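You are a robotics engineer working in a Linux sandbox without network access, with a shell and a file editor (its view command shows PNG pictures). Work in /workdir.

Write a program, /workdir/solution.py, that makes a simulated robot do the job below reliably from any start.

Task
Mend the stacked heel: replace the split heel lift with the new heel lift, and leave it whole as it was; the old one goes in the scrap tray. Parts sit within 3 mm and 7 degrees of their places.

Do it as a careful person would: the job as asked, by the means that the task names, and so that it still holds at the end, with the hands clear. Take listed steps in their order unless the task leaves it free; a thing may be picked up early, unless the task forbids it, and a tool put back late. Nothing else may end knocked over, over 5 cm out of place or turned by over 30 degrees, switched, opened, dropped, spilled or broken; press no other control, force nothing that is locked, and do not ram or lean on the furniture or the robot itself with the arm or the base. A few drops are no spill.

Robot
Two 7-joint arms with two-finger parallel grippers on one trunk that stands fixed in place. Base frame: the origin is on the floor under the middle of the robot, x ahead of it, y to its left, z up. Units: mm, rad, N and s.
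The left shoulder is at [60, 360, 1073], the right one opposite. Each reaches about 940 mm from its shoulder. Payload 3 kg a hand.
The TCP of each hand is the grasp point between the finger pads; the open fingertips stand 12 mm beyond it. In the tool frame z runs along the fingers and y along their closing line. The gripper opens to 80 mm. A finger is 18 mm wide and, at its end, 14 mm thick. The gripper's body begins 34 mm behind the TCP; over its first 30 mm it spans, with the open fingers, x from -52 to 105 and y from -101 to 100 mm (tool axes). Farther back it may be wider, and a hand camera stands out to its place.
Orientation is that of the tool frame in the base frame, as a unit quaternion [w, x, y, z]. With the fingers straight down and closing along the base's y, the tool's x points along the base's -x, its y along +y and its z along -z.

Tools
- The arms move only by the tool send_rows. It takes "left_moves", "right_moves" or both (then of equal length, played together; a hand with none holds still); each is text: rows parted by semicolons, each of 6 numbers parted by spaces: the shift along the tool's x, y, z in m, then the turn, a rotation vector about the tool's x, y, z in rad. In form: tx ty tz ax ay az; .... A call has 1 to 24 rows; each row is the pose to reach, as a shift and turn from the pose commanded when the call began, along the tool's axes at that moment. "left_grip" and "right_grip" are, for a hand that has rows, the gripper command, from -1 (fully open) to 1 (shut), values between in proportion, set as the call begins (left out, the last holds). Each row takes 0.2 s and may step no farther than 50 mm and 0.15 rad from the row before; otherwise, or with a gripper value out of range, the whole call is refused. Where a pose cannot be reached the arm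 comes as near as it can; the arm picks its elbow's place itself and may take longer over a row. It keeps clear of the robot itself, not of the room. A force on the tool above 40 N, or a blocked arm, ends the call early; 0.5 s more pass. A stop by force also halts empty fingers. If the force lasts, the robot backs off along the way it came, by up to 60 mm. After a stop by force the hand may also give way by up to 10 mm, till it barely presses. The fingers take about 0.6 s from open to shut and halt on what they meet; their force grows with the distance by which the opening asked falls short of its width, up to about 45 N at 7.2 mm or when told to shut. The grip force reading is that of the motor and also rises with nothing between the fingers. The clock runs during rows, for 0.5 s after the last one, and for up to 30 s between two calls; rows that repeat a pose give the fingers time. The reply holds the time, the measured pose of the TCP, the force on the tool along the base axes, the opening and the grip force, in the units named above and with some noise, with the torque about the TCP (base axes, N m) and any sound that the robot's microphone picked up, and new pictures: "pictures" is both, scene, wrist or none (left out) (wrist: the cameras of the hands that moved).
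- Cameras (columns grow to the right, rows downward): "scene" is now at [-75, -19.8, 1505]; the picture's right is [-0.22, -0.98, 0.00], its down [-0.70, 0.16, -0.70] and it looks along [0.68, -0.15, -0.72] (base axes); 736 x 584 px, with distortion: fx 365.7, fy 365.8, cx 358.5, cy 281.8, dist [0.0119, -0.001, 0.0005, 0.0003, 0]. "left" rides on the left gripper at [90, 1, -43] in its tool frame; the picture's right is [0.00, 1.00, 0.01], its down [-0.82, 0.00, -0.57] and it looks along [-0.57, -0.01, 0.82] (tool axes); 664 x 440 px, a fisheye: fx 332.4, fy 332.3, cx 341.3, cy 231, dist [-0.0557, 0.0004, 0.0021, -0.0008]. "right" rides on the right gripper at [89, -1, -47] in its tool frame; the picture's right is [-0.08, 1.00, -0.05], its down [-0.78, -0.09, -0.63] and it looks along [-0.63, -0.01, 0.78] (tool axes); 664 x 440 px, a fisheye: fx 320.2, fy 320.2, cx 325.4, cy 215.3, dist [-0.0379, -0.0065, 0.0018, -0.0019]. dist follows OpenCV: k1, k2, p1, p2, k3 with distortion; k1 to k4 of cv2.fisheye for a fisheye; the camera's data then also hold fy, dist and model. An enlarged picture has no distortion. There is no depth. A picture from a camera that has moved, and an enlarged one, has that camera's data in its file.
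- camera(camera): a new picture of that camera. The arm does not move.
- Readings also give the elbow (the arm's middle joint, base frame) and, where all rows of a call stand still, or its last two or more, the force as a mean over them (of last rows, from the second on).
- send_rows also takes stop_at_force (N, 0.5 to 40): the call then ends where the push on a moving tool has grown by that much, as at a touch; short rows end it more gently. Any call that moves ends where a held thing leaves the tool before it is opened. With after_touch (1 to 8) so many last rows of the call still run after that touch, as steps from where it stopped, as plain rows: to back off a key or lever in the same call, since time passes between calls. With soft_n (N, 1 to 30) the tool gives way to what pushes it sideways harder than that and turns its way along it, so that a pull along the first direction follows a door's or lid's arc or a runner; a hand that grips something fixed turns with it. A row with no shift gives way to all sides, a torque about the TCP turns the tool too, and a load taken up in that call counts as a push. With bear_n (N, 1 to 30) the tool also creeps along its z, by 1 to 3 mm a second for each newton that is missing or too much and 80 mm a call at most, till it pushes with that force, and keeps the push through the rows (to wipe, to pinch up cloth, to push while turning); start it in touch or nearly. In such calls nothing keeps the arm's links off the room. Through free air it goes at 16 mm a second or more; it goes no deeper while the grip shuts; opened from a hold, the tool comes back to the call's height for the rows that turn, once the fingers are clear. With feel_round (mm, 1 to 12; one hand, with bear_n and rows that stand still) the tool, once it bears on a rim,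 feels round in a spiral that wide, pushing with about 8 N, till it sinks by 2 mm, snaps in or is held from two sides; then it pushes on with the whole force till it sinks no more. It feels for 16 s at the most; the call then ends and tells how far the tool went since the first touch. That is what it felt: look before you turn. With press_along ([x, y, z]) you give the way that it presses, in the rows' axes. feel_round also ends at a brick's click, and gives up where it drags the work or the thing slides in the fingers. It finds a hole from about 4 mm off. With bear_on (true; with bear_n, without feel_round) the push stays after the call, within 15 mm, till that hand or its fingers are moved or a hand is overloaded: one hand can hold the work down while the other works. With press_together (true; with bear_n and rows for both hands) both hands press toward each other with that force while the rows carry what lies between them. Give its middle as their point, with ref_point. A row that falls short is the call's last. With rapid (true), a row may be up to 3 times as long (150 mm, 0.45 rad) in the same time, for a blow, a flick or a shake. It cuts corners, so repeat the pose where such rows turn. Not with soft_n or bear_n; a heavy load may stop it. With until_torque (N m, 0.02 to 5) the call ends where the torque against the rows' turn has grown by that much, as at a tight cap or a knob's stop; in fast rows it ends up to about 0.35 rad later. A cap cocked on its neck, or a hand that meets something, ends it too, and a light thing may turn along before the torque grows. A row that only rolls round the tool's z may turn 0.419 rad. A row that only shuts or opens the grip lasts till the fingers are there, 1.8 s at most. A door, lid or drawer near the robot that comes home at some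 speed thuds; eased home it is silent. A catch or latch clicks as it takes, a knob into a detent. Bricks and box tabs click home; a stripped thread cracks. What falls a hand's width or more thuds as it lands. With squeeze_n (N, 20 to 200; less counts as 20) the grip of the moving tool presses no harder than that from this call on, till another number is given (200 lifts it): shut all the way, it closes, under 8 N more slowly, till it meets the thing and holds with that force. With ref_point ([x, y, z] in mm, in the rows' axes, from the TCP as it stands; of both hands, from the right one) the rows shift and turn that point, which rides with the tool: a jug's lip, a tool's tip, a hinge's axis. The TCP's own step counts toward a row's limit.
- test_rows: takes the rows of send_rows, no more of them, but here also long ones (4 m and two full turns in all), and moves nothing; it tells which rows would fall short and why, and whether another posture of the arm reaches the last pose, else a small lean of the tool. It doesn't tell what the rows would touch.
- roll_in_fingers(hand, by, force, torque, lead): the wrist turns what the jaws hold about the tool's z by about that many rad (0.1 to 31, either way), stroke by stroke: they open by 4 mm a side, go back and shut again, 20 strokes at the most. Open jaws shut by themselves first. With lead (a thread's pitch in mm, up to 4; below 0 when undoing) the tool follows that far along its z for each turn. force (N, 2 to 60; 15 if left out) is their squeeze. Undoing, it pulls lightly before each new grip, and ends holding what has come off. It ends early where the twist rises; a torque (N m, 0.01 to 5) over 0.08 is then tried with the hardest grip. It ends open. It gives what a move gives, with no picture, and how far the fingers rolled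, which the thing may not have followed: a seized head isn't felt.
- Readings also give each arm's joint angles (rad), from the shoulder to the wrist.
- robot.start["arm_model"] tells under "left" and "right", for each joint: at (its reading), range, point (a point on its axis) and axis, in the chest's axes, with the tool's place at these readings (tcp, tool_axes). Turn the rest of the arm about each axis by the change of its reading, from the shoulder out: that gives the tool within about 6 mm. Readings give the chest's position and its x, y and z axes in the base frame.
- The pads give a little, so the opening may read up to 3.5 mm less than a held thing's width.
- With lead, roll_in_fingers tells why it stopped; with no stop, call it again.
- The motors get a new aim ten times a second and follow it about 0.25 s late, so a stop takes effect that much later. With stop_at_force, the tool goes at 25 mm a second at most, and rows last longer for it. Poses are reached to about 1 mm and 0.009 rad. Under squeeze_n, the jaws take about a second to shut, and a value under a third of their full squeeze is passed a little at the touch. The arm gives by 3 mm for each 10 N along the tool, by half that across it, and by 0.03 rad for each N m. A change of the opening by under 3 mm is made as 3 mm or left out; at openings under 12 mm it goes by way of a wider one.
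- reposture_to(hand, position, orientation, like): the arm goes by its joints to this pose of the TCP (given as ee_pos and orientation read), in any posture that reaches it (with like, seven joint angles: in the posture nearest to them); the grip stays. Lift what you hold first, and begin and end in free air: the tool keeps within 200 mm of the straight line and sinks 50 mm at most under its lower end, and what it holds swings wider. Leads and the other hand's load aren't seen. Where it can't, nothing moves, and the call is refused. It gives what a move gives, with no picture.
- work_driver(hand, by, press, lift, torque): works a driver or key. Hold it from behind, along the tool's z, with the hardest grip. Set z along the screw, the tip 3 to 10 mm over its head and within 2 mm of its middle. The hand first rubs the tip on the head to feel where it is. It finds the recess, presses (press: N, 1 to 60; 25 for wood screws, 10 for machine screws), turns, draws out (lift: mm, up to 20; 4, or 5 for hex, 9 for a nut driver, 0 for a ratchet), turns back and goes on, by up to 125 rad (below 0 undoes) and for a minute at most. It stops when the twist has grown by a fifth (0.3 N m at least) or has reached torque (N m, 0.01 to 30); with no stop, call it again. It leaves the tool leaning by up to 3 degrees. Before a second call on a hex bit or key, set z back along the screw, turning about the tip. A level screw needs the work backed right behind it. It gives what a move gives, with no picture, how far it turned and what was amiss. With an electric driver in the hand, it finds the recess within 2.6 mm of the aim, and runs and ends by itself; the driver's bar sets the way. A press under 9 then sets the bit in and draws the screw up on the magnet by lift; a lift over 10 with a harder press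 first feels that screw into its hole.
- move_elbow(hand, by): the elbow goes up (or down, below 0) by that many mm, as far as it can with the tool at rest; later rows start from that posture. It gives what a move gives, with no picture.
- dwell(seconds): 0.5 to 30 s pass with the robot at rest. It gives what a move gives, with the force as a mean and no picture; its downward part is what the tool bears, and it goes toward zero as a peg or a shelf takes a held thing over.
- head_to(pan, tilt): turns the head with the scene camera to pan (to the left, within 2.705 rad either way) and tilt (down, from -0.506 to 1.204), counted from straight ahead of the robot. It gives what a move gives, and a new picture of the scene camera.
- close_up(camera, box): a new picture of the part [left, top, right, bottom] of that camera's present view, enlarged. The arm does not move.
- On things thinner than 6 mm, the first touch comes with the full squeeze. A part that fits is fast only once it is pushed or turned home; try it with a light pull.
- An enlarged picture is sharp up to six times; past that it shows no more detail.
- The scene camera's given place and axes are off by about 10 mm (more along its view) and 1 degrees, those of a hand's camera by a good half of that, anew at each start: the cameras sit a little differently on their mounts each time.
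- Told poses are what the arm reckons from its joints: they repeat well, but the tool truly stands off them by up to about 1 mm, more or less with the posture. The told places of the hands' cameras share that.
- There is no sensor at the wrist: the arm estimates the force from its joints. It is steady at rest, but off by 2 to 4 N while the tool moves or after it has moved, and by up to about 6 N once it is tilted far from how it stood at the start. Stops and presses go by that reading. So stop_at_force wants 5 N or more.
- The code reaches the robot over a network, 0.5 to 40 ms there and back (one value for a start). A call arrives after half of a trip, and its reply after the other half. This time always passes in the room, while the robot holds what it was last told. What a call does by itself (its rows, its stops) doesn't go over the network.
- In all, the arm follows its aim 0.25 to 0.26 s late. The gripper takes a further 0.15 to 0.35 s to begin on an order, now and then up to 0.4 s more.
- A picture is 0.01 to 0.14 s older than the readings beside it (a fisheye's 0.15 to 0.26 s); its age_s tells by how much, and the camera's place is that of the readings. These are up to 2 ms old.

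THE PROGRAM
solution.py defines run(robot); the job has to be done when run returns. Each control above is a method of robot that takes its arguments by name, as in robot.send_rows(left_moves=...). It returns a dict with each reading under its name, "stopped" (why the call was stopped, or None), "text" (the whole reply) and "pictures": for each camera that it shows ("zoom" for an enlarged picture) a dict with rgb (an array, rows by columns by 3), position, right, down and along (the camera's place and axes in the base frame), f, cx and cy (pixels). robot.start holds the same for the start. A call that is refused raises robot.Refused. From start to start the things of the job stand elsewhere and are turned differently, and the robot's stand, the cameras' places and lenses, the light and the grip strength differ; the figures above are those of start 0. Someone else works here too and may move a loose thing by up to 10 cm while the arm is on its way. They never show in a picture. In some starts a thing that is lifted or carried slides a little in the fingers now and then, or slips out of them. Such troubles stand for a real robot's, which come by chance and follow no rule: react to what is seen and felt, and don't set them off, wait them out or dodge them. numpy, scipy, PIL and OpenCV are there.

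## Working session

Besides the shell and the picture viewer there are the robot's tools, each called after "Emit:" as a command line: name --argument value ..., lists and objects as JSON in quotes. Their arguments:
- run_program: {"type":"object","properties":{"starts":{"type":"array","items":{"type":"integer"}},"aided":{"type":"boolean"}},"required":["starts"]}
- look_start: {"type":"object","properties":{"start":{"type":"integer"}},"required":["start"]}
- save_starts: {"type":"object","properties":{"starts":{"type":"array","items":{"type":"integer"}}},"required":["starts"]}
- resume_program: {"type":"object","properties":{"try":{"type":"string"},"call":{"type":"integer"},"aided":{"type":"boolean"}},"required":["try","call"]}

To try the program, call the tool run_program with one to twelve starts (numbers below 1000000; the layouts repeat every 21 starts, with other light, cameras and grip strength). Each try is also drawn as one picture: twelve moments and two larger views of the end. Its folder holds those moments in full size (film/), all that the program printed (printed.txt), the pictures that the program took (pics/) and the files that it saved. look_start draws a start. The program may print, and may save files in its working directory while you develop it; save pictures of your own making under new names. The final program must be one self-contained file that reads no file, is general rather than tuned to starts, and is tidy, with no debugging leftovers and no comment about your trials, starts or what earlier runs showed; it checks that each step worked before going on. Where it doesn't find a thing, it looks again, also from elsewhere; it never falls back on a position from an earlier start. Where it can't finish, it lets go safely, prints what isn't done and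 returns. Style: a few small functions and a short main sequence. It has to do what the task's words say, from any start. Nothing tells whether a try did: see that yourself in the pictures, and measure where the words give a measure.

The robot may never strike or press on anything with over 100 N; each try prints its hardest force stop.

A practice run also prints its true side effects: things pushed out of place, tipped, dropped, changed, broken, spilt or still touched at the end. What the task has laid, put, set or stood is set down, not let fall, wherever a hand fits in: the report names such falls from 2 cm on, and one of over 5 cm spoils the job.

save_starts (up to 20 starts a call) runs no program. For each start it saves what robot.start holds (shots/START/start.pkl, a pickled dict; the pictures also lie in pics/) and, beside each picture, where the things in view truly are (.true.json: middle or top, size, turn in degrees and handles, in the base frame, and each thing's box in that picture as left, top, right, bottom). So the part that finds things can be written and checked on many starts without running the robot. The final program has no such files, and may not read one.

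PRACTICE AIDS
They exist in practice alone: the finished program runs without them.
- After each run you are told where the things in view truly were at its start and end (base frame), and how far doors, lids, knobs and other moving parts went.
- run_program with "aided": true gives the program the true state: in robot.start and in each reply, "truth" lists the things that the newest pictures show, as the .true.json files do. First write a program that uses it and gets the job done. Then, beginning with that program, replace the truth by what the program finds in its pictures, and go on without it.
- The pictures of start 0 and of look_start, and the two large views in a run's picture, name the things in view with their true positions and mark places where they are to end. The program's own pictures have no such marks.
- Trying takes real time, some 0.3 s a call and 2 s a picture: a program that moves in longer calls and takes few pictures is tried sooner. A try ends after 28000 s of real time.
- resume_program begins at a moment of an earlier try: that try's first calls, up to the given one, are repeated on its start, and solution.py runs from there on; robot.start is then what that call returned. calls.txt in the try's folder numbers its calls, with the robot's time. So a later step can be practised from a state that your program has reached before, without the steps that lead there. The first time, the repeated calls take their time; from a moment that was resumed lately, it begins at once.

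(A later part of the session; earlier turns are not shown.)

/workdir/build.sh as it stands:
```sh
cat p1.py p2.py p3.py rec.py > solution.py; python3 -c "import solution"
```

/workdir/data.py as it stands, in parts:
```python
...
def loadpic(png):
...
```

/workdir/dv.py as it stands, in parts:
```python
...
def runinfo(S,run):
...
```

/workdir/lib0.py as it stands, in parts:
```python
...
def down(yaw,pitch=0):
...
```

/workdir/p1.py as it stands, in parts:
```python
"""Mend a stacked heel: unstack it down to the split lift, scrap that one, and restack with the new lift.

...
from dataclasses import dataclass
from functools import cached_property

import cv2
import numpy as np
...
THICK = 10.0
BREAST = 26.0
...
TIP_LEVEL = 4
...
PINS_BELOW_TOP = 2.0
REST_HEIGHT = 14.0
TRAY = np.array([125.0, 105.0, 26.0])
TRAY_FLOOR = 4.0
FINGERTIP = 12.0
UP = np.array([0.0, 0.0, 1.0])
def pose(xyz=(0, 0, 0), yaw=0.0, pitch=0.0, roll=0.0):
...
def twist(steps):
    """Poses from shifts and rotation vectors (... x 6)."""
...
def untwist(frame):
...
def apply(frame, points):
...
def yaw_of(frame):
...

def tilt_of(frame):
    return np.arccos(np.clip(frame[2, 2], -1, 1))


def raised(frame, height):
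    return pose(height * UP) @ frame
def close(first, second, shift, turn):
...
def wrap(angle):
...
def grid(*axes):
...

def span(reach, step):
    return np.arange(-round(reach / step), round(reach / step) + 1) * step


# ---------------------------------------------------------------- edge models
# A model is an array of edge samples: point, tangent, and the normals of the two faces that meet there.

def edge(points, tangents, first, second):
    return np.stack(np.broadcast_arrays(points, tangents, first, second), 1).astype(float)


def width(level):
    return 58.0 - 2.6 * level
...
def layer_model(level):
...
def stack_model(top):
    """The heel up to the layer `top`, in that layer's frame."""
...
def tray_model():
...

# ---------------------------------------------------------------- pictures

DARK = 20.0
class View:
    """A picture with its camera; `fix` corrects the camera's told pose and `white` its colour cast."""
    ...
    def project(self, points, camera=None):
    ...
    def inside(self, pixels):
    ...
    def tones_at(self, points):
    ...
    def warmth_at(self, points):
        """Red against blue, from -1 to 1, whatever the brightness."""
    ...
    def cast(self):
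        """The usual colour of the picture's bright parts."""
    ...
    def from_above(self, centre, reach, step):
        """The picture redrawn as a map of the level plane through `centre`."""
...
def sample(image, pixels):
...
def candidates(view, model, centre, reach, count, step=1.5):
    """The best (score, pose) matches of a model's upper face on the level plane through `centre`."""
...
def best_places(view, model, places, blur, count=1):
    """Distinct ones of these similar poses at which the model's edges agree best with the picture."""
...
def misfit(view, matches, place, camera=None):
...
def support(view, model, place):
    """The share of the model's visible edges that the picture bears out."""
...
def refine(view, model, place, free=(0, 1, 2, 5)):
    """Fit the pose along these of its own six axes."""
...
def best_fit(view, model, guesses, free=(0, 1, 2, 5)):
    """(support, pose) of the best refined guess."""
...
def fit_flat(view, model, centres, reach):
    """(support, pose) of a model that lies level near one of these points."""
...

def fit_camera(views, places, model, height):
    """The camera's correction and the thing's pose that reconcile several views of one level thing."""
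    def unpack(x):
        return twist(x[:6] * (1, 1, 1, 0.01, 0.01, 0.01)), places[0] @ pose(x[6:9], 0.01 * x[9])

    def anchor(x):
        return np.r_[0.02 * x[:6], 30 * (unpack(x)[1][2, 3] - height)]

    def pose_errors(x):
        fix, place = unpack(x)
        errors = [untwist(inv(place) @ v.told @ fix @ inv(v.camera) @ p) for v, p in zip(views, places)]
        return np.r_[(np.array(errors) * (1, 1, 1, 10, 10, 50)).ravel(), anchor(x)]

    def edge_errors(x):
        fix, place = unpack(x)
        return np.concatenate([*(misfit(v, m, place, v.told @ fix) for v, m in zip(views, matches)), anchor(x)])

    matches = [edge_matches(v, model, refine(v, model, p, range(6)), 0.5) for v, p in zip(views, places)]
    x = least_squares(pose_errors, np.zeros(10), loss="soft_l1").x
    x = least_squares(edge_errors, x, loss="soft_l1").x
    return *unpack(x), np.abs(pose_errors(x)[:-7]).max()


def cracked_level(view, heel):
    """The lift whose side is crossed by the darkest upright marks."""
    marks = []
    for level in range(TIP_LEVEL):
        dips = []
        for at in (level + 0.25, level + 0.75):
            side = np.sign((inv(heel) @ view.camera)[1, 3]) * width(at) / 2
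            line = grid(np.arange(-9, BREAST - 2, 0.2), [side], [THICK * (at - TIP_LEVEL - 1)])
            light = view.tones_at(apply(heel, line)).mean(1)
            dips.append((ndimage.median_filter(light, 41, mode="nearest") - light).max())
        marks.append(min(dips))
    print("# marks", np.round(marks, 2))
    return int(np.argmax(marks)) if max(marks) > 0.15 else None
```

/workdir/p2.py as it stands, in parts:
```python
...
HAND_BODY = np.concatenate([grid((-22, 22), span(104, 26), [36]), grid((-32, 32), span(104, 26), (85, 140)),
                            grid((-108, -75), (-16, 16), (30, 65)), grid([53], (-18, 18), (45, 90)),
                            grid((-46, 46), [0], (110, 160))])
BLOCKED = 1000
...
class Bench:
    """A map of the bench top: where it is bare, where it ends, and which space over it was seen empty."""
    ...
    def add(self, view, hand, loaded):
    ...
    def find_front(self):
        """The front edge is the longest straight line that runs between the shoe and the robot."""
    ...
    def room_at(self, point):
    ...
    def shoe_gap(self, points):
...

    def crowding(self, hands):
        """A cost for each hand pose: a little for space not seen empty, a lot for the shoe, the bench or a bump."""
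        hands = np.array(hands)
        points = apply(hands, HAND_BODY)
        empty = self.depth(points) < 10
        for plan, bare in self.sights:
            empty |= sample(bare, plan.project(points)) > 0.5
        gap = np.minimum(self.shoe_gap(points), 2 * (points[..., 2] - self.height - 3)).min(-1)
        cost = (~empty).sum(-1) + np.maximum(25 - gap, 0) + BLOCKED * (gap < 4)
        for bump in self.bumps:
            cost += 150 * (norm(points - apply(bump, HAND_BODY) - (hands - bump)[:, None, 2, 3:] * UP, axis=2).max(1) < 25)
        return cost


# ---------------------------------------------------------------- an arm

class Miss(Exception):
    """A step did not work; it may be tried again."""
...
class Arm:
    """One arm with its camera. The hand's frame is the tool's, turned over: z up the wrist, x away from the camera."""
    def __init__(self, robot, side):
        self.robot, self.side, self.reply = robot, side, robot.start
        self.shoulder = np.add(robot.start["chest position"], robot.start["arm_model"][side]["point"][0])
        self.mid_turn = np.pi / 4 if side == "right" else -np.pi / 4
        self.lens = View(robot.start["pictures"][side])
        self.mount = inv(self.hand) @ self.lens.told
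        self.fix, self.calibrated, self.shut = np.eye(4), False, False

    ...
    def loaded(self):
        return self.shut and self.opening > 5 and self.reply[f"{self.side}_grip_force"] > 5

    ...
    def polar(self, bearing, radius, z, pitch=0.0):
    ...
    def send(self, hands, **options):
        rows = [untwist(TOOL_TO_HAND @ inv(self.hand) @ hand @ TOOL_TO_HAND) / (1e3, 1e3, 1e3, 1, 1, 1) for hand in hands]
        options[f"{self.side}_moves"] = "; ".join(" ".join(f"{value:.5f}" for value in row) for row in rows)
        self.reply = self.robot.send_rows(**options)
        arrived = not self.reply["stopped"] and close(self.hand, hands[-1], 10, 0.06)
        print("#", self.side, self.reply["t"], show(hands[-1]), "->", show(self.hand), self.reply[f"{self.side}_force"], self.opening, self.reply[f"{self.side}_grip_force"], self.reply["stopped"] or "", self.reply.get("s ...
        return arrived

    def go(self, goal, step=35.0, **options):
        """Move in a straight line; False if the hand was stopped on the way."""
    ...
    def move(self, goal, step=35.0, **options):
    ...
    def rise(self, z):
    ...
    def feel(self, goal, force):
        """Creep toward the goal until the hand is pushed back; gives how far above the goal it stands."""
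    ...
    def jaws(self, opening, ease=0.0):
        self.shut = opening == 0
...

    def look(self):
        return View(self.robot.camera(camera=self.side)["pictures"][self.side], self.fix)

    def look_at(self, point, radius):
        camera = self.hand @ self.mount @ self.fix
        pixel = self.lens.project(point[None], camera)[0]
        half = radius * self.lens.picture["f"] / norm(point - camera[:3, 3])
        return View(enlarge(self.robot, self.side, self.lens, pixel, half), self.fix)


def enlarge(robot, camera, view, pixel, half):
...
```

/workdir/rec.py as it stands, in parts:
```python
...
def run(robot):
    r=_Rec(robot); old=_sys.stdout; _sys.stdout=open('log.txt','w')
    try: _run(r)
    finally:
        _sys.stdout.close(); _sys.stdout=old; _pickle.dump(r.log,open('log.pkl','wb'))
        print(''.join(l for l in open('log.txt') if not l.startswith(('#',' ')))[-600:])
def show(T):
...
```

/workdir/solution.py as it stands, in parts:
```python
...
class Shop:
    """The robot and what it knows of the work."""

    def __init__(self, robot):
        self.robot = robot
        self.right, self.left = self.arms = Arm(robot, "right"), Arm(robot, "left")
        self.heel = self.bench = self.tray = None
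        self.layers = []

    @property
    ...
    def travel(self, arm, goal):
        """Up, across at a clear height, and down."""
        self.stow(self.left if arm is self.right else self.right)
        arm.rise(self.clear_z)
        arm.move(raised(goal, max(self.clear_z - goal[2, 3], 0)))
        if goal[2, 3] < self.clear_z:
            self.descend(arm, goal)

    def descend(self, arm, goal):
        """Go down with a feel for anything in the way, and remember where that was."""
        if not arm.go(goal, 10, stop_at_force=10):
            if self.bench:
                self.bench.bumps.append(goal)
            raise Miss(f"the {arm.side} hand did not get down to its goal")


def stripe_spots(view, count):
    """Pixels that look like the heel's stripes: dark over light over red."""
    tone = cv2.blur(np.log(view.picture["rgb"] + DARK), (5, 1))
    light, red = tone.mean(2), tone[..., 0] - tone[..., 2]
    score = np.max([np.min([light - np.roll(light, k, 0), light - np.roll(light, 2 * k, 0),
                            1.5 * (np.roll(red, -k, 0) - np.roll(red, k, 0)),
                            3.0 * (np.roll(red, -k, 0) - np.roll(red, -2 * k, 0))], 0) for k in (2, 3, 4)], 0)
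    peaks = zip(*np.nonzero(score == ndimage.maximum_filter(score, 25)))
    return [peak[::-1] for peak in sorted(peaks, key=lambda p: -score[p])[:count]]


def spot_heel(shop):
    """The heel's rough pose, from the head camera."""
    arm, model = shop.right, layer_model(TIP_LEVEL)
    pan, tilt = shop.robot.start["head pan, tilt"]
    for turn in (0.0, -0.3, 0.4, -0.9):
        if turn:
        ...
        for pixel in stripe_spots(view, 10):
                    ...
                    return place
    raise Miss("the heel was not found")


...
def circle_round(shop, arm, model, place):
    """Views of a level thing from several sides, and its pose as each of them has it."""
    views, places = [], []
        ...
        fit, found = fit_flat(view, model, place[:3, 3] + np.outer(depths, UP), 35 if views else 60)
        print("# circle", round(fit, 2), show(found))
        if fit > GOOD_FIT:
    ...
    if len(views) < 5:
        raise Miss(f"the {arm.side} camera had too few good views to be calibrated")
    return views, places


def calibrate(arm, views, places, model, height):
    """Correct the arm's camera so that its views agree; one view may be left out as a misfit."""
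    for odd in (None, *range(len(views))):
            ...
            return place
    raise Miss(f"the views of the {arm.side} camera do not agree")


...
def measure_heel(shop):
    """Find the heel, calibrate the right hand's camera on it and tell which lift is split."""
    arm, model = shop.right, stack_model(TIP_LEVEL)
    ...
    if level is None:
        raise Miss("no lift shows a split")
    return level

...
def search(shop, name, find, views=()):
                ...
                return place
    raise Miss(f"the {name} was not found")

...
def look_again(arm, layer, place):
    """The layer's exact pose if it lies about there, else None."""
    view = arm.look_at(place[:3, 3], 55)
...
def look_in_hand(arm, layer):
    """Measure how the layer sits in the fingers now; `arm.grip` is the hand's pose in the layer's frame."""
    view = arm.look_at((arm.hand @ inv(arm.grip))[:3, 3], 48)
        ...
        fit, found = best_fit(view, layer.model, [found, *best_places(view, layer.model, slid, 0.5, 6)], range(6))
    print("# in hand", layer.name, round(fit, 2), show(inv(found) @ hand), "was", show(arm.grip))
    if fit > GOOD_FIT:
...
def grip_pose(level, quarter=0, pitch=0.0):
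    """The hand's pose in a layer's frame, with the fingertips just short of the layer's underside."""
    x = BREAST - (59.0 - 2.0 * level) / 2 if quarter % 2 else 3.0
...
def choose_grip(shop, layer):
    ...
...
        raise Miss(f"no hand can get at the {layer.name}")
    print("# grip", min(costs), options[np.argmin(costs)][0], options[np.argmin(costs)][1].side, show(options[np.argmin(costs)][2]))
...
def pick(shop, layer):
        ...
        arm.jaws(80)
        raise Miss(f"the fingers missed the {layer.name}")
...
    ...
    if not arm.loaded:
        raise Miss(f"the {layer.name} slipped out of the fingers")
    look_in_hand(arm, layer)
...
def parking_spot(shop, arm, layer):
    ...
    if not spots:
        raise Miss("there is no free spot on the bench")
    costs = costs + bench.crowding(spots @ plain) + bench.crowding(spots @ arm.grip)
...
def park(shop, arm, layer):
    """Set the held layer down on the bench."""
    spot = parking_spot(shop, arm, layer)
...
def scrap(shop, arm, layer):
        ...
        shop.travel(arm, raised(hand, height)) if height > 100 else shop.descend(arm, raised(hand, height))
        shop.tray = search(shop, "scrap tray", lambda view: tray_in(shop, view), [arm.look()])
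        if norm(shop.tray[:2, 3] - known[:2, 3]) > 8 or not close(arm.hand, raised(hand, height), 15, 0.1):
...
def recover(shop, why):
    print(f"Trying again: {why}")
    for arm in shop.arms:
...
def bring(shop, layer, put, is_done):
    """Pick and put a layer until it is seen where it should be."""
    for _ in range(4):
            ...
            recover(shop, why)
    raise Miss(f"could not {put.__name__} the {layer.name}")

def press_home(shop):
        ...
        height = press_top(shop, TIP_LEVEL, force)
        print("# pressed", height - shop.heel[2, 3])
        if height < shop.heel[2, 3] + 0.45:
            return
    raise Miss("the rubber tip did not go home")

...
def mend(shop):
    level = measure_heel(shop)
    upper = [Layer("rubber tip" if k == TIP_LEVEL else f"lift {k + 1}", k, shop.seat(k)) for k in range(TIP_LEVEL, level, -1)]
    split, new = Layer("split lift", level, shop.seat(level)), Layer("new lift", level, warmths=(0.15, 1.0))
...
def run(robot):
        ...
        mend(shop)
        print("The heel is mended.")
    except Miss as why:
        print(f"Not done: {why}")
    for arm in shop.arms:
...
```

View /workdir/v/a.png

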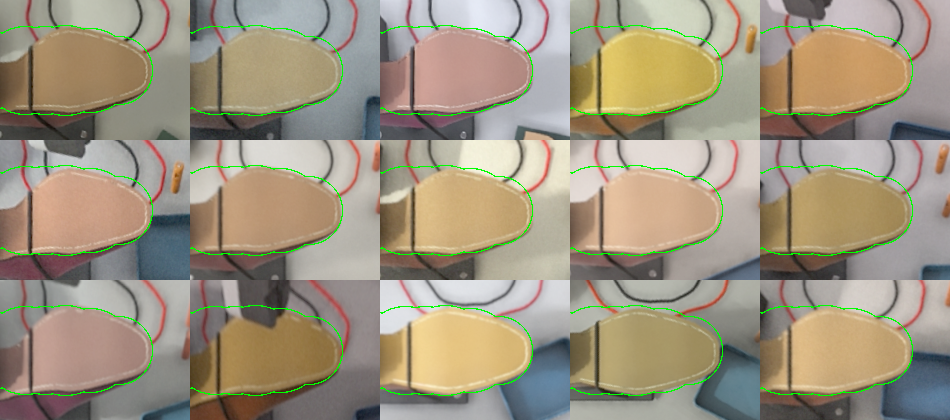

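```bash
cd /workdir && python3 - <<'E'
s=open('p1.py').read()
s=s.replace('''def span(reach, step):
    return np.arange(-round(reach / step), round(reach / step) + 1) * step
''','''def span(reach, step):
    return np.arange(-round(reach / step), round(reach / step) + 1) * step


def turned_over(place):
    """The frame on a layer's other face."""
    return place @ pose(-THICK * UP, roll=np.pi)


def upper_face(place):
    return place if place[2, 2] > 0 else turned_over(place)
''')
s=s.replace('''def tilt_of(frame):
    return np.arccos(np.clip(frame[2, 2], -1, 1))


''','')
s=s.replace('''def fit_camera(''','''def fit_loose(view, model, place):
    """(support, pose) of a layer that lies about there: as expected if that fits, else leaning or upside down."""
    near = place @ twist(grid(span(4, 1), span(4, 1), span(2, 2), [0], [0], span(0.08, 0.04)))
    fits = [best_fit(view, model, [place, *best_places(view, model, near, 0.5, 3)])]
    leans = twist(grid(span(4.5, 1.5), span(4.5, 1.5), [0], span(0.5, 0.125), span(0.5, 0.125), span(0.16, 0.08)))
    for face, doubt in ((place, 0.07), (turned_over(place), 0.12)):
        if max(fit for fit, _ in fits) < 0.78:
            fit, found = best_fit(view, model, best_places(view, model, face @ leans, 0.7, 6), range(6))
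            fits.append((fit - doubt, found))
    print("#   fits", [round(f, 2) for f, _ in fits])
    return max(fits, key=lambda fit: fit[0])


def fit_camera(''')
open('p1.py','w').write(s)

s=open('p2.py').read()
s=s.replace("self.fix, self.calibrated, self.shut = np.eye(4), False, False","self.fix, self.white, self.calibrated = np.eye(4), 1.0, False\n        self.grip, self.shut = None, False")
s=s.replace("self.opening > 5 and","self.opening > 6 and")
s=s.replace('''        self.reply = self.robot.send_rows(**options)
''','''        try:
            self.reply = self.robot.send_rows(**options)
        except self.robot.Refused as why:
            raise Miss(f"a move was refused ({why})") from why
''')
s=s.replace('[self.side], self.fix)','[self.side], self.fix, self.white)').replace("pixel, half), self.fix)","pixel, half), self.fix, self.white)")
s=s.replace('half = radius * self.lens.picture["f"] / norm(point - camera[:3, 3])','half = self.lens.picture["f"] * np.arctan2(radius, norm(point - camera[:3, 3]))')
s=s.replace('''        self.send([raised(self.hand, ease)] * 4, **{f"{self.side}_grip": 1 - opening / 40})''','''        if abs(self.opening - opening) > 2:
            self.send([raised(self.hand, ease)] * 4, **{f"{self.side}_grip": 1 - opening / 40})''')
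a=s.index("    def crowding"); b=s.index("# ---------------------------------------------------------------- an arm")
s=s[:a]+'''    def unseen(self, points):
        """How many of the points lie in space that was not seen empty."""
        empty = self.depth(points) < 10
        for plan, bare in self.sights:
            empty |= sample(bare, plan.project(points)) > 0.5
        return (~empty).sum(-1)

    def crowding(self, hands):
        """A cost for each hand pose: a little for unseen space, a lot for the shoe, the bench or an earlier bump."""
        points = apply(np.array(hands), HAND_BODY)
        gap = np.minimum(self.shoe_gap(points), 2 * (points[..., 2] - self.height - 3)).min(-1)
        bumps = sum(norm((points - apply(bump, HAND_BODY))[..., :2], axis=2).max(1) < 30 for bump in self.bumps)
        return self.unseen(points) + np.maximum(25 - gap, 0) + 100 * bumps + BLOCKED * (gap < 3)


'''+s[b:]
open('p2.py','w').write(s)
E
cat > p3.py <<'E'


# ---------------------------------------------------------------- the workshop

GOOD_FIT = 0.58
TRIES = 12


@dataclass
class Layer:
    name: str
    level: int
    place: np.ndarray | None = None
    warmth: float | None = None

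    @cached_property
    def model(self):
        return layer_model(self.level)


class Shop:
    """The robot and what it knows of the work."""

    def __init__(self, robot):
        self.robot = robot
        self.right, self.left = self.arms = Arm(robot, "right"), Arm(robot, "left")
        self.heel = self.bench = self.tray = self.last_spot = None
        self.layers = []

    @property
    def clear_z(self):
        return self.heel[2, 3] + 60

    @property
    def holder(self):
        return next((arm for arm in self.arms if arm.loaded), None)

    def other(self, arm):
        return self.left if arm is self.right else self.right

    def seat(self, level):
        return raised(self.heel, THICK * (level - TIP_LEVEL))

    def on_heel(self, place):
        return norm(place[:2, 3] - self.heel[:2, 3]) < 35 and place[2, 3] > self.seat(0)[2, 3] - THICK

    def stow(self, arm):
        home = arm.polar(-0.25 * arm.mid_turn, 380, arm.shoulder[2] + 30)
        if not close(arm.hand, home, 15, 0.1):
            arm.rise(home[2, 3] - 80)
            arm.move(home)

    def travel(self, arm, goal):
        """Up, across at a clear height, and down."""
        self.stow(self.other(arm))
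        arm.rise(self.clear_z)
        arm.move(raised(goal, max(self.clear_z - goal[2, 3], 0)))
        if goal[2, 3] < self.clear_z:
            self.descend(arm, goal)

    def descend(self, arm, goal):
        """Go down with a feel for anything in the way, and remember where that was."""
        if not arm.go(goal, 10, stop_at_force=10):
            if self.bench and (arm.loaded or not arm.shut):
                self.bench.bumps.append(goal)
            raise Miss(f"the {arm.side} hand did not get down to its goal")

    def recover(self, why):
        print(f"Trying again: {why}")
        for arm in self.arms:
            if arm.shut and not arm.loaded:
                self.last_spot = arm.hand[:3, 3]
                arm.jaws(80)
            if self.heel is not None and arm.hand[2, 3] < self.clear_z - 5:
                arm.go(raised(arm.hand, self.clear_z - arm.hand[2, 3]), 15)

    def persist(self, step, *args):
        for _ in range(2):
            try:
                return step(self, *args)
            except Miss as why:
                self.recover(why)
        return step(self, *args)


# ---------------------------------------------------------------- finding the heel

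def stripe_spots(view, count):
    """Pixels that look like the heel's stripes: dark over light over red."""
    tone = cv2.blur(np.log(view.picture["rgb"] + DARK), (5, 1))
    light, red = tone.mean(2), tone[..., 0] - tone[..., 2]
    score = np.max([np.min([light - np.roll(light, k, 0), light - np.roll(light, 2 * k, 0),
                            1.5 * (np.roll(red, -k, 0) - np.roll(red, k, 0)),
                            3.0 * (np.roll(red, -k, 0) - np.roll(red, -2 * k, 0))], 0) for k in (2, 3, 4)], 0)
    peaks = zip(*np.nonzero(score == ndimage.maximum_filter(score, 25)))
    return [peak[::-1] for peak in sorted(peaks, key=lambda p: -score[p])[:count]]


def spot_heel(shop):
    """The heel's rough pose, from the head camera."""
    arm, model = shop.right, layer_model(TIP_LEVEL)
    pan, tilt = shop.robot.start["head pan, tilt"]
    for turn in (0.0, -0.3, 0.4, -0.9):
        if turn:
            arm.move(arm.polar(turn, 420, arm.shoulder[2] + 80))
        view = View(shop.robot.head_to(pan=pan + turn, tilt=tilt)["pictures"]["scene"])
        for pixel in stripe_spots(view, 10):
            ray = view.camera[:3, 3] + np.outer(np.geomspace(600, 1600, 25), view.ray(pixel)) + 1.5 * THICK * UP
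            centres = [p for p in ray if norm(p - arm.shoulder) < 950 and p[2] < arm.shoulder[2]]
            if centres:
                zoom = View(enlarge(shop.robot, "scene", view, pixel, 0.09 * view.picture["f"]))
                fit, place = fit_flat(zoom, model, centres, 50)
                print("# spot", pixel, round(fit, 2), show(place), support(zoom, stack_model(TIP_LEVEL), place))
                if fit > GOOD_FIT and support(zoom, stack_model(TIP_LEVEL), place) > GOOD_FIT:
                    return place
    raise Miss("the heel was not found")


def circle_round(shop, arm, model, place):
    """Views of a level thing from several sides, and its pose as each of them has it."""
    views, places = [], []
    for turn, aside, height in ((0, 0, 70), (0, 70, 40), (1.3, 0, 30), (0, -70, 110), (0, 0, 0), (-0.8, 0, 70), (-1.4, 0, 0)):
        point = place[:3, 3]
        above = arm.polar(arm.bearing(point), min(arm.distance(point), 735), shop.clear_z + height)
        shop.travel(arm, above @ pose((0, aside, 0), turn))
        view = arm.look_at(point - THICK * UP, 58 if views else 85)
        depths = span(12, 6) if views else span(48, 8)
        fit, found = fit_flat(view, model, point + np.outer(depths, UP), 35 if views else 60)
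        print("# circle", round(fit, 2), show(found))
        if fit > 0.5:
            place = found
            views.append(view)
            places.append(found)
    if len(views) < 5:
        raise Miss(f"the {arm.side} camera had too few good views to be calibrated")
    return views, places


def calibrate(arm, views, places, model, height):
    """Correct the arm's camera so that its views agree; one view may be left out as a misfit."""
    for odd in (None, *range(len(views))):
        kept = [k for k in range(len(views)) if k != odd]
        fix, place, worst = fit_camera([views[k] for k in kept], [places[k] for k in kept], model, height)
        print("# calib", odd, untwist(fix).round(4), show(place), round(worst, 2))
        if worst < 2.5:
            arm.fix, arm.white, arm.calibrated = fix, arm.look().cast(), True
            return place
    raise Miss(f"the views of the {arm.side} camera do not agree")


def press_top(shop, force):
    """Press on the rubber tip with the fingertips; gives the height of its top."""
    arm = shop.right
    shop.travel(arm, raised(shop.heel, 45))
    arm.jaws(14)
    touched = arm.feel(raised(shop.heel, FINGERTIP - 35), force) > 2
    height = arm.hand[2, 3] - FINGERTIP
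    arm.rise(shop.clear_z)
    arm.jaws(80)
    if not touched:
        raise Miss("the heel was not felt where it was seen")
    return height


def measure_heel(shop):
    """Find the heel, calibrate the right hand's camera on it and tell which lift is split."""
    arm, model = shop.right, stack_model(TIP_LEVEL)
    shop.stow(shop.left)
    shop.heel = spot_heel(shop)
    views, places = circle_round(shop, arm, model, shop.heel)
    shop.heel = calibrate(arm, views, places, model, np.median([place[2, 3] for place in places]))
    shop.heel = calibrate(arm, views, places, model, press_top(shop, 8))
    marks = np.median([crack_marks(v, refine(v, model, p, range(6))) for v, p in zip(views[:4], places)], 0)
    print("# marks", marks.round(2))
    if marks.max() < 0.08:
        raise Miss("no lift shows a split")
    return int(marks.argmax())


# ---------------------------------------------------------------- finding loose things

def overlook(shop, point, height=60.0):
    """A wide view of the bench round this point, from the side that the shoe hides least."""
    arm, away = shop.right, point - shop.bench.shoe.mean(0)
    point = point + 60 * away / norm(away)
    shop.travel(arm, arm.polar(arm.bearing(point), np.clip(arm.distance(point) - 50, 400, 660), shop.clear_z + height, 0.35))
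    view = arm.look()
    shop.bench.add(view, arm.hand, arm.loaded)
    return view


def sweep(shop, radius):
    """Points on the bench along an arc through the arm's reach."""
    bearing = shop.right.bearing(shop.heel[:3, 3])
    return [shop.right.polar(bearing + turn, radius, shop.bench.height)[:3, 3] for turn in (-0.35, 0, 0.3, 0.62)]


def search(shop, name, find, first):
    """Try `find` on views from over the first points, then from ever other places."""
    for point in (*first, *sweep(shop, 720), *sweep(shop, 540)):
        place = find(overlook(shop, point))
        if place is not None:
            return place
    raise Miss(f"the {name} was not found")


def tray_in(shop, view):
    """(score, pose) of the tray's rim, from the outline of what is blue in the view."""
    centre = np.r_[view.camera[:2, 3], shop.bench.height + TRAY[2]]
    plan, points = view.from_above(centre, 400, 1.5)
    blue = ndimage.binary_opening(view.warmth_at(points) < -0.09) & view.inside(view.project(points))
    mask = View({**plan.picture, "rgb": 255.0 * np.dstack([ndimage.binary_fill_holes(blue)] * 3)})
    for score, place in candidates(mask, tray_model(), centre, 320, 3, 2.5) if blue.any() else []:
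        if np.mean(view.warmth_at(apply(place, grid(span(55, 5), span(45, 5), [0]))) < -0.09) > 0.55:
            print("# tray", round(score, 2), show(place))
            return score, refine(mask, tray_model(), place, (0, 1, 5))
    return 0.0, None


def locate_tray(shop, first):
    def find(view):
        score, place = tray_in(shop, view)
        if score > 0.55 and (score < 0.9 or norm(place[:2, 3] - view.camera[:2, 3]) > 160):
            score, place = tray_in(shop, overlook(shop, place[:3, 3], 110))
        return place if score > 0.8 else None

    shop.tray = search(shop, "scrap tray", find, first)


def look_again(arm, layer, place):
    """The layer's exact pose if it lies about there, else None."""
    view = arm.look_at(place[:3, 3], 55)
    fit, found = fit_loose(view, layer.model, place)
    warmth = np.median(view.warmth_at(apply(upper_face(found), grid((-3, 3, 18), (-12, -8, 8, 12), [0]))))
    print("# again", layer.name, round(fit, 2), show(found), round(warmth, 2), layer.warmth and round(layer.warmth, 2))
    if fit < GOOD_FIT:
        return None
    if layer.warmth is None:
        layer.warmth = warmth
    return found if abs(warmth - layer.warmth) < 0.06 + 0.2 * abs(layer.warmth) else None


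def likely_spots(shop, view, layer):
    """Poses at which the view seems to show the layer, on the bench or on the shoe: the likeliest first."""
    below = np.r_[view.camera[:2, 3], shop.bench.height + THICK + REST_HEIGHT / 2]
    found = candidates(view, layer.model, below, 350, 10)
    for depth in (-8, 10, 30):
        found += candidates(view, layer.model, shop.bench.shoe.mean(0) - depth * UP, 120, 2)
    print("# cands", [round(float(s), 2) for s, _ in found])
    return [place for score, place in sorted(found, key=lambda c: -c[0]) if score > 0.48]


def layer_in(shop, view, layer):
    """Look for a layer in a wide view just taken, and check each likely spot in an enlarged one."""
    taken = np.array([shop.seat(0)] + [other.place for other in shop.layers if other.place is not None])[:, :3, 3]
    for spot in likely_spots(shop, view, layer)[:8]:
        if norm(taken - spot[:3, 3], axis=1).min() > 15:
            found = look_again(shop.right, layer, spot)
            if found is not None and norm(taken[:, :2] - found[:2, 3], axis=1).min() > 12:
                return found
    return None


def layer_on_heel(shop, layer):
    """The layer's pose if it is on its seat or perched on the pins."""
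    shop.travel(shop.right, raised(shop.heel, 60))
    for guess in (shop.seat(layer.level), raised(shop.heel, THICK - PINS_BELOW_TOP)):
        found = look_again(shop.right, layer, guess)
        if found is not None and (close(found, guess, 2.8, 0.1) or upper_face(found)[2, 3] > shop.heel[2, 3] + 3):
            return found
    return None


def locate(shop, layer):
    """Find a layer whose place is not known, beginning where it was lost."""
    if norm(shop.last_spot[:2] - shop.heel[:2, 3]) < 50:
        layer.place = layer_on_heel(shop, layer)
    if layer.place is None:
        layer.place = search(shop, layer.name, lambda view: layer_in(shop, view, layer), [shop.last_spot])


def look_in_hand(arm, layer):
    """Measure how the layer sits in the fingers now; `arm.grip` is the hand's pose in the layer's frame."""
    view = arm.look_at((arm.hand @ inv(arm.grip))[:3, 3], 52)
    hand = view.told @ inv(arm.mount)
    fit, found = best_fit(view, layer.model, [hand @ inv(arm.grip)], range(6))
    if fit < 0.85:
        slid = hand @ twist(grid(span(15, 1), [0], span(9, 1), [0], span(0.5, 0.05), [0])) @ inv(arm.grip)
        fit, found = best_fit(view, layer.model, [found, *best_places(view, layer.model, slid, 0.5, 6)], range(6))
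    print("# in hand", layer.name, round(fit, 2), show(inv(found) @ hand), "was", show(arm.grip))
    if fit > GOOD_FIT:
        arm.grip = inv(found) @ hand
    return fit > GOOD_FIT


def survey(shop, new):
    """Map the bench and find the scrap tray and the new lift."""
    shop.bench = Bench(shop.heel)
    views = [overlook(shop, point, 130) for point in sweep(shop, 690)]
    if not shop.bench.find_front():
        raise Miss("the bench's edge was not found")
    print("# front", shop.bench.front, shop.bench.depth(shop.heel[:3, 3]))
    trays = sorted((tray_in(shop, view) for view in views), key=lambda found: -found[0])
    locate_tray(shop, [place[:3, 3] for score, place in trays if score])
    lifts = [candidates(view, new.model, shop.bench.centre + (THICK + REST_HEIGHT) * UP, 480, 1)[0] for view in views]
    shop.last_spot = max(lifts, key=lambda found: found[0])[1][:3, 3]
    locate(shop, new)


# ---------------------------------------------------------------- choosing grips and spots

def grip_pose(level, quarter=0, pitch=0.0):
    """The hand's pose in a layer's frame, with the fingertips just short of the layer's underside."""
    x = BREAST - (59.0 - 2.0 * level) / 2 if quarter % 2 else 3.0
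    return pose((x, 0, FINGERTIP * np.cos(pitch) + 9 * abs(np.sin(pitch)) - THICK + 1.0), quarter * np.pi / 2, pitch)


def fingertips(opening):
    return grid((-9, 9), (-opening / 2 - 14, -opening / 2, opening / 2, opening / 2 + 14), [-FINGERTIP])


def cheapest(options, costs, failure):
    if min(costs, default=BLOCKED) >= BLOCKED:
        raise Miss(failure)
    print("# cost", round(min(costs), 1), "of", len(costs), failure)
    return options[np.argmin(costs)]


def choose_grip(shop, layer):
    """The arm and the plainest grip with which there is room to take the layer."""
    face, tips = upper_face(layer.place), fingertips(width(layer.level) + 14)
    if shop.on_heel(layer.place):
        return shop.right, inv(layer.place) @ face @ grip_pose(layer.level)
    options, costs = [], []
    floor = min(shop.bench.height, apply(layer.place, layer.model[:, 0])[:, 2].min())
    for arm, quarter, pitch in product(shop.arms, range(4), (0, -0.15, 0.15, -0.3, 0.3, 0.45, 0.6)):
        hand = face @ grip_pose(layer.level, quarter, pitch)
        short = max(floor + 0.5 - apply(hand, tips)[:, 2].min(), 0)
        hand = hand @ pose(short * UP)
        if arm.slack(hand) > 0 and arm.slack(raised(hand, shop.clear_z - hand[2, 3])) > 0 and short < 5.5:
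            options.append((arm, inv(layer.place) @ hand))
            costs.append((0, 14, 6, 14)[quarter] + 30 * abs(pitch) + 20 * (arm is shop.left) + 8 * short
                         + shop.bench.crowding([hand])[0] + shop.bench.unseen(apply(hand, tips)))
    return cheapest(options, costs, f"no hand can get at the {layer.name}")


def parking_spot(shop, arm):
    """A pose for the held layer on bare bench, where the right hand can later take it with the plain grip."""
    bench, plain = shop.bench, grip_pose(0)
    room, points = bench.room()[::6, ::6], bench.points[::6, ::6]
    for other in shop.layers:
        if other.place is not None:
            room = np.minimum(room, norm(points[..., :2] - other.place[:2, 3], axis=2) - 35)
    spots, costs = [], []
    for point, free in zip(points[room > 48], room[room > 48]):
        for turn in (-1.5, -0.75, 0.0, 0.75, 1.5, 2.3, 3.1):
            spot = pose(point + THICK * UP, shop.right.bearing(point) + turn)
            slack = min(shop.right.slack(spot @ plain), arm.slack(spot @ arm.grip))
            if slack > 15:
                spots.append(spot)
                costs.append(norm(point[:2] - arm.hand[:2, 3]) / 50 + abs(wrap(yaw_of(spot @ arm.grip) - yaw_of(arm.hand)))
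                             + max(68 - free, 0) / 3 + max(90 - bench.depth(point), 0) / 10 + max(60 - slack, 0) / 20)
    if spots:
        costs = costs + bench.crowding(spots @ plain) + bench.crowding(spots @ arm.grip)
    return cheapest(spots, costs, "there is no free spot on the bench")


def tray_pose(shop, arm, layer):
    """A hand pose that lays the held layer on the tray's floor, leaning only where it has to."""
    hands, costs = [], []
    body = np.concatenate([apply(inv(arm.grip), layer.model[:, 0]), fingertips(arm.opening + 8)])
    for yaw, pitch, x, y in grid(np.radians(np.arange(0, 360, 15)), (0, -0.15, -0.3, 0.3, 0.5), span(24, 8), span(16, 8)):
        hand = pose((x, y, 0), yaw, pitch)
        points = apply(hand, body)
        gap = (TRAY[:2] / 2 - 3 - np.abs(points[:, :2])).min()
        hand = raised(shop.tray @ hand, TRAY_FLOOR - TRAY[2] - points[:, 2].min())
        if gap > 3 and arm.slack(hand) > 0 and arm.slack(raised(hand, shop.clear_z - hand[2, 3])) > 0:
            hands.append(hand)
            costs.append(40 * abs(pitch) + 2 * max(12 - gap, 0) + abs(wrap(yaw_of(hand) - yaw_of(arm.hand))))
    return cheapest(hands, costs + shop.bench.crowding(hands) if hands else [], "the hand can't get into the tray")


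# ---------------------------------------------------------------- handling layers

def confirm(arm, layer, place):
    """The layer's exact pose, provided that it still lies at this place."""
    layer.place = look_again(arm, layer, place)
    if layer.place is None or not close(layer.place, place, 15, 0.15):
        raise Miss(f"the {layer.name} does not lie as expected")
    return layer.place


def pick(shop, layer):
    """Take the layer from its place; gives the arm that holds it."""
    arm, grip = choose_grip(shop, layer)
    print("# grip", arm.side, show(grip))
    place, shop.last_spot = layer.place, layer.place[:3, 3]
    if not arm.calibrated:
        place = calibrate(arm, *circle_round(shop, arm, layer.model, place), layer.model, place[2, 3])
    arm.jaws(width(layer.level) + 16)
    shop.travel(arm, raised(place @ grip, 60))
    place = confirm(arm, layer, place)
    shop.descend(arm, place @ grip @ pose(15 * UP))
    place = confirm(arm, layer, place)
    if close(place, shop.seat(layer.level), 2, 0.05):
        shop.heel = shop.heel @ twist(untwist(inv(shop.seat(layer.level)) @ place) * (0.4, 0.4, 0, 0, 0, 0.4))
    if arm.feel(place @ grip, 8) > 4:
        shop.bench.bumps.append(place @ grip)
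        raise Miss(f"a finger met something beside the {layer.name}")
    arm.jaws(0, 0.7 if arm.reply["stopped"] else 0)
    arm.grip, layer.place = inv(place) @ arm.hand, None
    if not arm.loaded or abs(arm.opening - width(layer.level)) > 6:
        arm.jaws(80)
        raise Miss(f"the fingers missed the {layer.name}")
    arm.move(raised(arm.hand, 15), 3)
    arm.move(raised(arm.hand, 35), 8)
    look_in_hand(arm, layer)
    return arm


def let_go(shop, arm, layer, opening):
    """Release the layer where it bears, back off, and see how it lies."""
    if not arm.loaded:
        raise Miss(f"the {layer.name} slipped out of the fingers")
    place = arm.hand @ inv(arm.grip)
    shop.last_spot = place[:3, 3]
    arm.jaws(opening, 1.5)
    arm.move(raised(arm.hand, 65), 15)
    layer.place = look_again(arm, layer, levelled(place))


def set_down(shop, arm, layer, hand, opening):
    """Lower the held layer until it bears, which has to be near this hand pose."""
    shop.descend(arm, raised(hand, 12))
    if arm.feel(raised(hand, -1), 8) > 8 and arm.loaded:
        shop.bench.bumps.append(hand)
        raise Miss(f"the {layer.name} met something before it was down")
    let_go(shop, arm, layer, opening)


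def park(shop, arm, layer):
    """Set the held layer down on the bench."""
    spot = parking_spot(shop, arm)
    shop.travel(arm, raised(spot @ arm.grip, 130))
    shop.bench.add(arm.look(), arm.hand, True)
    print("# room", shop.bench.room_at(spot[:3, 3]))
    if shop.bench.room_at(spot[:3, 3]) < 42:
        raise Miss("the spot on the bench is not free")
    look_in_hand(arm, layer)
    set_down(shop, arm, layer, spot @ arm.grip, arm.opening + 16)


def scrap(shop, arm, layer):
    """Lay the held layer in the tray, which is looked at again on the way down and afterwards."""
    hand = tray_pose(shop, arm, layer)
    shop.travel(arm, raised(hand, 130))
    score, seen = tray_in(shop, arm.look())
    if score < 0.6 or norm(seen[:2, 3] - shop.tray[:2, 3]) > 10:
        locate_tray(shop, [shop.tray[:3, 3]])
        hand = tray_pose(shop, arm, layer)
        shop.travel(arm, raised(hand, 130))
    grip = arm.grip
    look_in_hand(arm, layer)
    try:
        set_down(shop, arm, layer, raised(hand, arm.grip[2, 3] - grip[2, 3]), arm.opening + 8)
    finally:
        locate_tray(shop, [shop.tray[:3, 3]])


def thread(arm, entry, depth):
    """Feel the held layer on to the pins, which it meets at the hand pose `entry`, and slide it down them."""
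    arm.move(raised(entry, 4), 3, stop_at_force=8)
    if arm.feel(raised(entry, -5), 10) > 3.5 and arm.loaded:
        arm.send([arm.hand] * 2, bear_n=10, feel_round=3)
    for force in (10, 14, 18):
        left = arm.hand[2, 3] - entry[2, 3] + depth
        if arm.loaded and 1.8 < left < depth - 1:
            arm.feel(raised(arm.hand, -left - 0.7), force)
    if arm.loaded and entry[2, 3] - arm.hand[2, 3] < 2.5:
        raise Miss("the holes did not find the pins")


def stack(shop, arm, layer):
    """Put the held layer on the heel; one that sits awkwardly in the hand is set down to be taken anew."""
    def sits_well():
        return arm is shop.right and close(arm.grip, grip_pose(layer.level), 12, 0.36) and arm.slack(entry @ arm.grip) > 0

    entry = raised(shop.heel, THICK - PINS_BELOW_TOP)
    if sits_well():
        shop.travel(arm, raised(entry, 12) @ arm.grip)
    if not (sits_well() and look_in_hand(arm, layer) and sits_well()):
        return park(shop, arm, layer)
    thread(arm, entry @ arm.grip, entry[2, 3] - shop.seat(layer.level)[2, 3])
    return let_go(shop, arm, layer, arm.opening + 16)


def is_parked(shop, layer):
    return layer.place[2, 3] < shop.bench.height + 50


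def is_scrapped(shop, layer):
    corners = apply(inv(shop.tray) @ layer.place, layer.model[:, 0])
    return (np.abs(corners[:, :2]) < TRAY[:2] / 2 + 2).all() and corners[:, 2].max() < 2


def is_stacked(shop, layer):
    proud = 2.5 if layer.level == TIP_LEVEL else 0.0
    return close(layer.place, raised(shop.seat(layer.level), proud), 2.5 + proud, 0.1)


def bring(shop, layer, put, is_done):
    """Pick and put a layer until it is seen where it should be."""
    for _ in range(TRIES):
        try:
            if shop.holder is None and layer.place is None:
                locate(shop, layer)
            if shop.holder is None and is_done(shop, layer):
                return
            put(shop, shop.holder or pick(shop, layer), layer)
        except Miss as why:
            shop.recover(why)
    raise Miss(f"could not {put.__name__} the {layer.name}")


def press_home(shop):
    for force in (28, 32, 35):
        height = press_top(shop, force)
        print("# pressed", height - shop.heel[2, 3])
        if height < shop.heel[2, 3] + 0.45:
            return
    raise Miss("the rubber tip did not go home")


# ---------------------------------------------------------------- the job

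def mend(shop):
    level = shop.persist(measure_heel)
    upper = [Layer("rubber tip" if k == TIP_LEVEL else f"lift {k + 1}", k, shop.seat(k)) for k in range(TIP_LEVEL, level, -1)]
    split, new = Layer("split lift", level, shop.seat(level)), Layer("new lift", level)
    shop.layers = [*upper, split, new]
    shop.persist(survey, new)
    for layer in upper:
        bring(shop, layer, park, is_parked)
    bring(shop, split, scrap, is_scrapped)
    for layer in (new, *reversed(upper)):
        bring(shop, layer, stack, is_stacked)
    shop.persist(press_home)


def run(robot):
    shop = Shop(robot)
    try:
        mend(shop)
        print("The heel is mended.")
    except Miss as why:
        print(f"Not done: {why}")
    for arm in shop.arms:
        shop.stow(arm)
E
python3 - <<'E'
s=open('p1.py').read()
s=s.replace("from functools import cached_property\n","from functools import cached_property\nfrom itertools import product\n")
a=s.index("def cracked_level")
s=s[:a]+'''def crack_marks(view, heel):
    """For each lift, how dark the darkest upright mark is that crosses its side."""
    dips = []
    for level in np.arange(0.25, TIP_LEVEL, 0.5):
        side = np.sign((inv(heel) @ view.camera)[1, 3]) * width(level) / 2
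        line = grid(np.arange(-9, BREAST - 2, 0.2), [side], [THICK * (level - TIP_LEVEL - 1)])
        light = view.tones_at(apply(heel, line)).mean(1)
        dips.append((ndimage.median_filter(light, 41, mode="nearest") - light).max())
    return np.reshape(dips, (-1, 2)).min(1)
'''
s=s.replace('''def upper_face(place):
    return place if place[2, 2] > 0 else turned_over(place)
''','''def upper_face(place):
    return place if place[2, 2] > 0 else turned_over(place)


def levelled(place):
    return pose(place[:3, 3], yaw_of(place), roll=np.pi * (place[2, 2] < 0))
''')
open('p1.py','w').write(s)
s=open('p3.py').read()
s=s.replace('''    marks = np.median([crack_marks(v, refine(v, model, p, range(6))) for v, p in zip(views[:4], places)], 0)
''','''    sideways = sorted(zip(views, places), key=lambda seen: -abs(np.divide(*(inv(seen[1]) @ seen[0].camera)[1:3, 3])))
    marks = np.median([crack_marks(view, refine(view, model, place, range(6))) for view, place in sideways[:3]], 0)
''')
s=s.replace("TRIES = 12","TRIES = 8")
open('p3.py','w').write(s)
s=open('rec.py').read()
s=s.replace("print(''.join(l for l in open('log.txt') if not l.startswith(('#',' ')))[-600:])","print('\\n'.join(l.strip().replace('Trying again','T').replace('did not arrive (stopped in','')[:85] for l in open('log.txt') if not l.startswith(('#',' ')))[-600:])")
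open('rec.py','w').write(s)
E
sh build.sh
cat > t9.py <<'E'
import solution as S
from dv import *
run='runs/012_start3'; fix,heel=runinfo(S,run)
v=S.View(loadpic(run+'/pics/177_zoom.png'),fix); m=S.layer_model(1)
t=time.time(); f,p=S.fit_loose(v,m,S.pose((687.5,29.2,733.9),np.radians(-165))); print(f,S.show(p),time.time()-t, S.apply(p,np.array([[-2.5,0,-5]])))
E
python3 t9.py
```

```text
#   fits [np.float64(0.39), np.float64(0.79)]
0.7936363636363637 [689.3 25.6 739.5 | -168.7 8.3 -12.0] 1.3606219291687012 [[692.21361658  27.2201884  735.05867734]]
```

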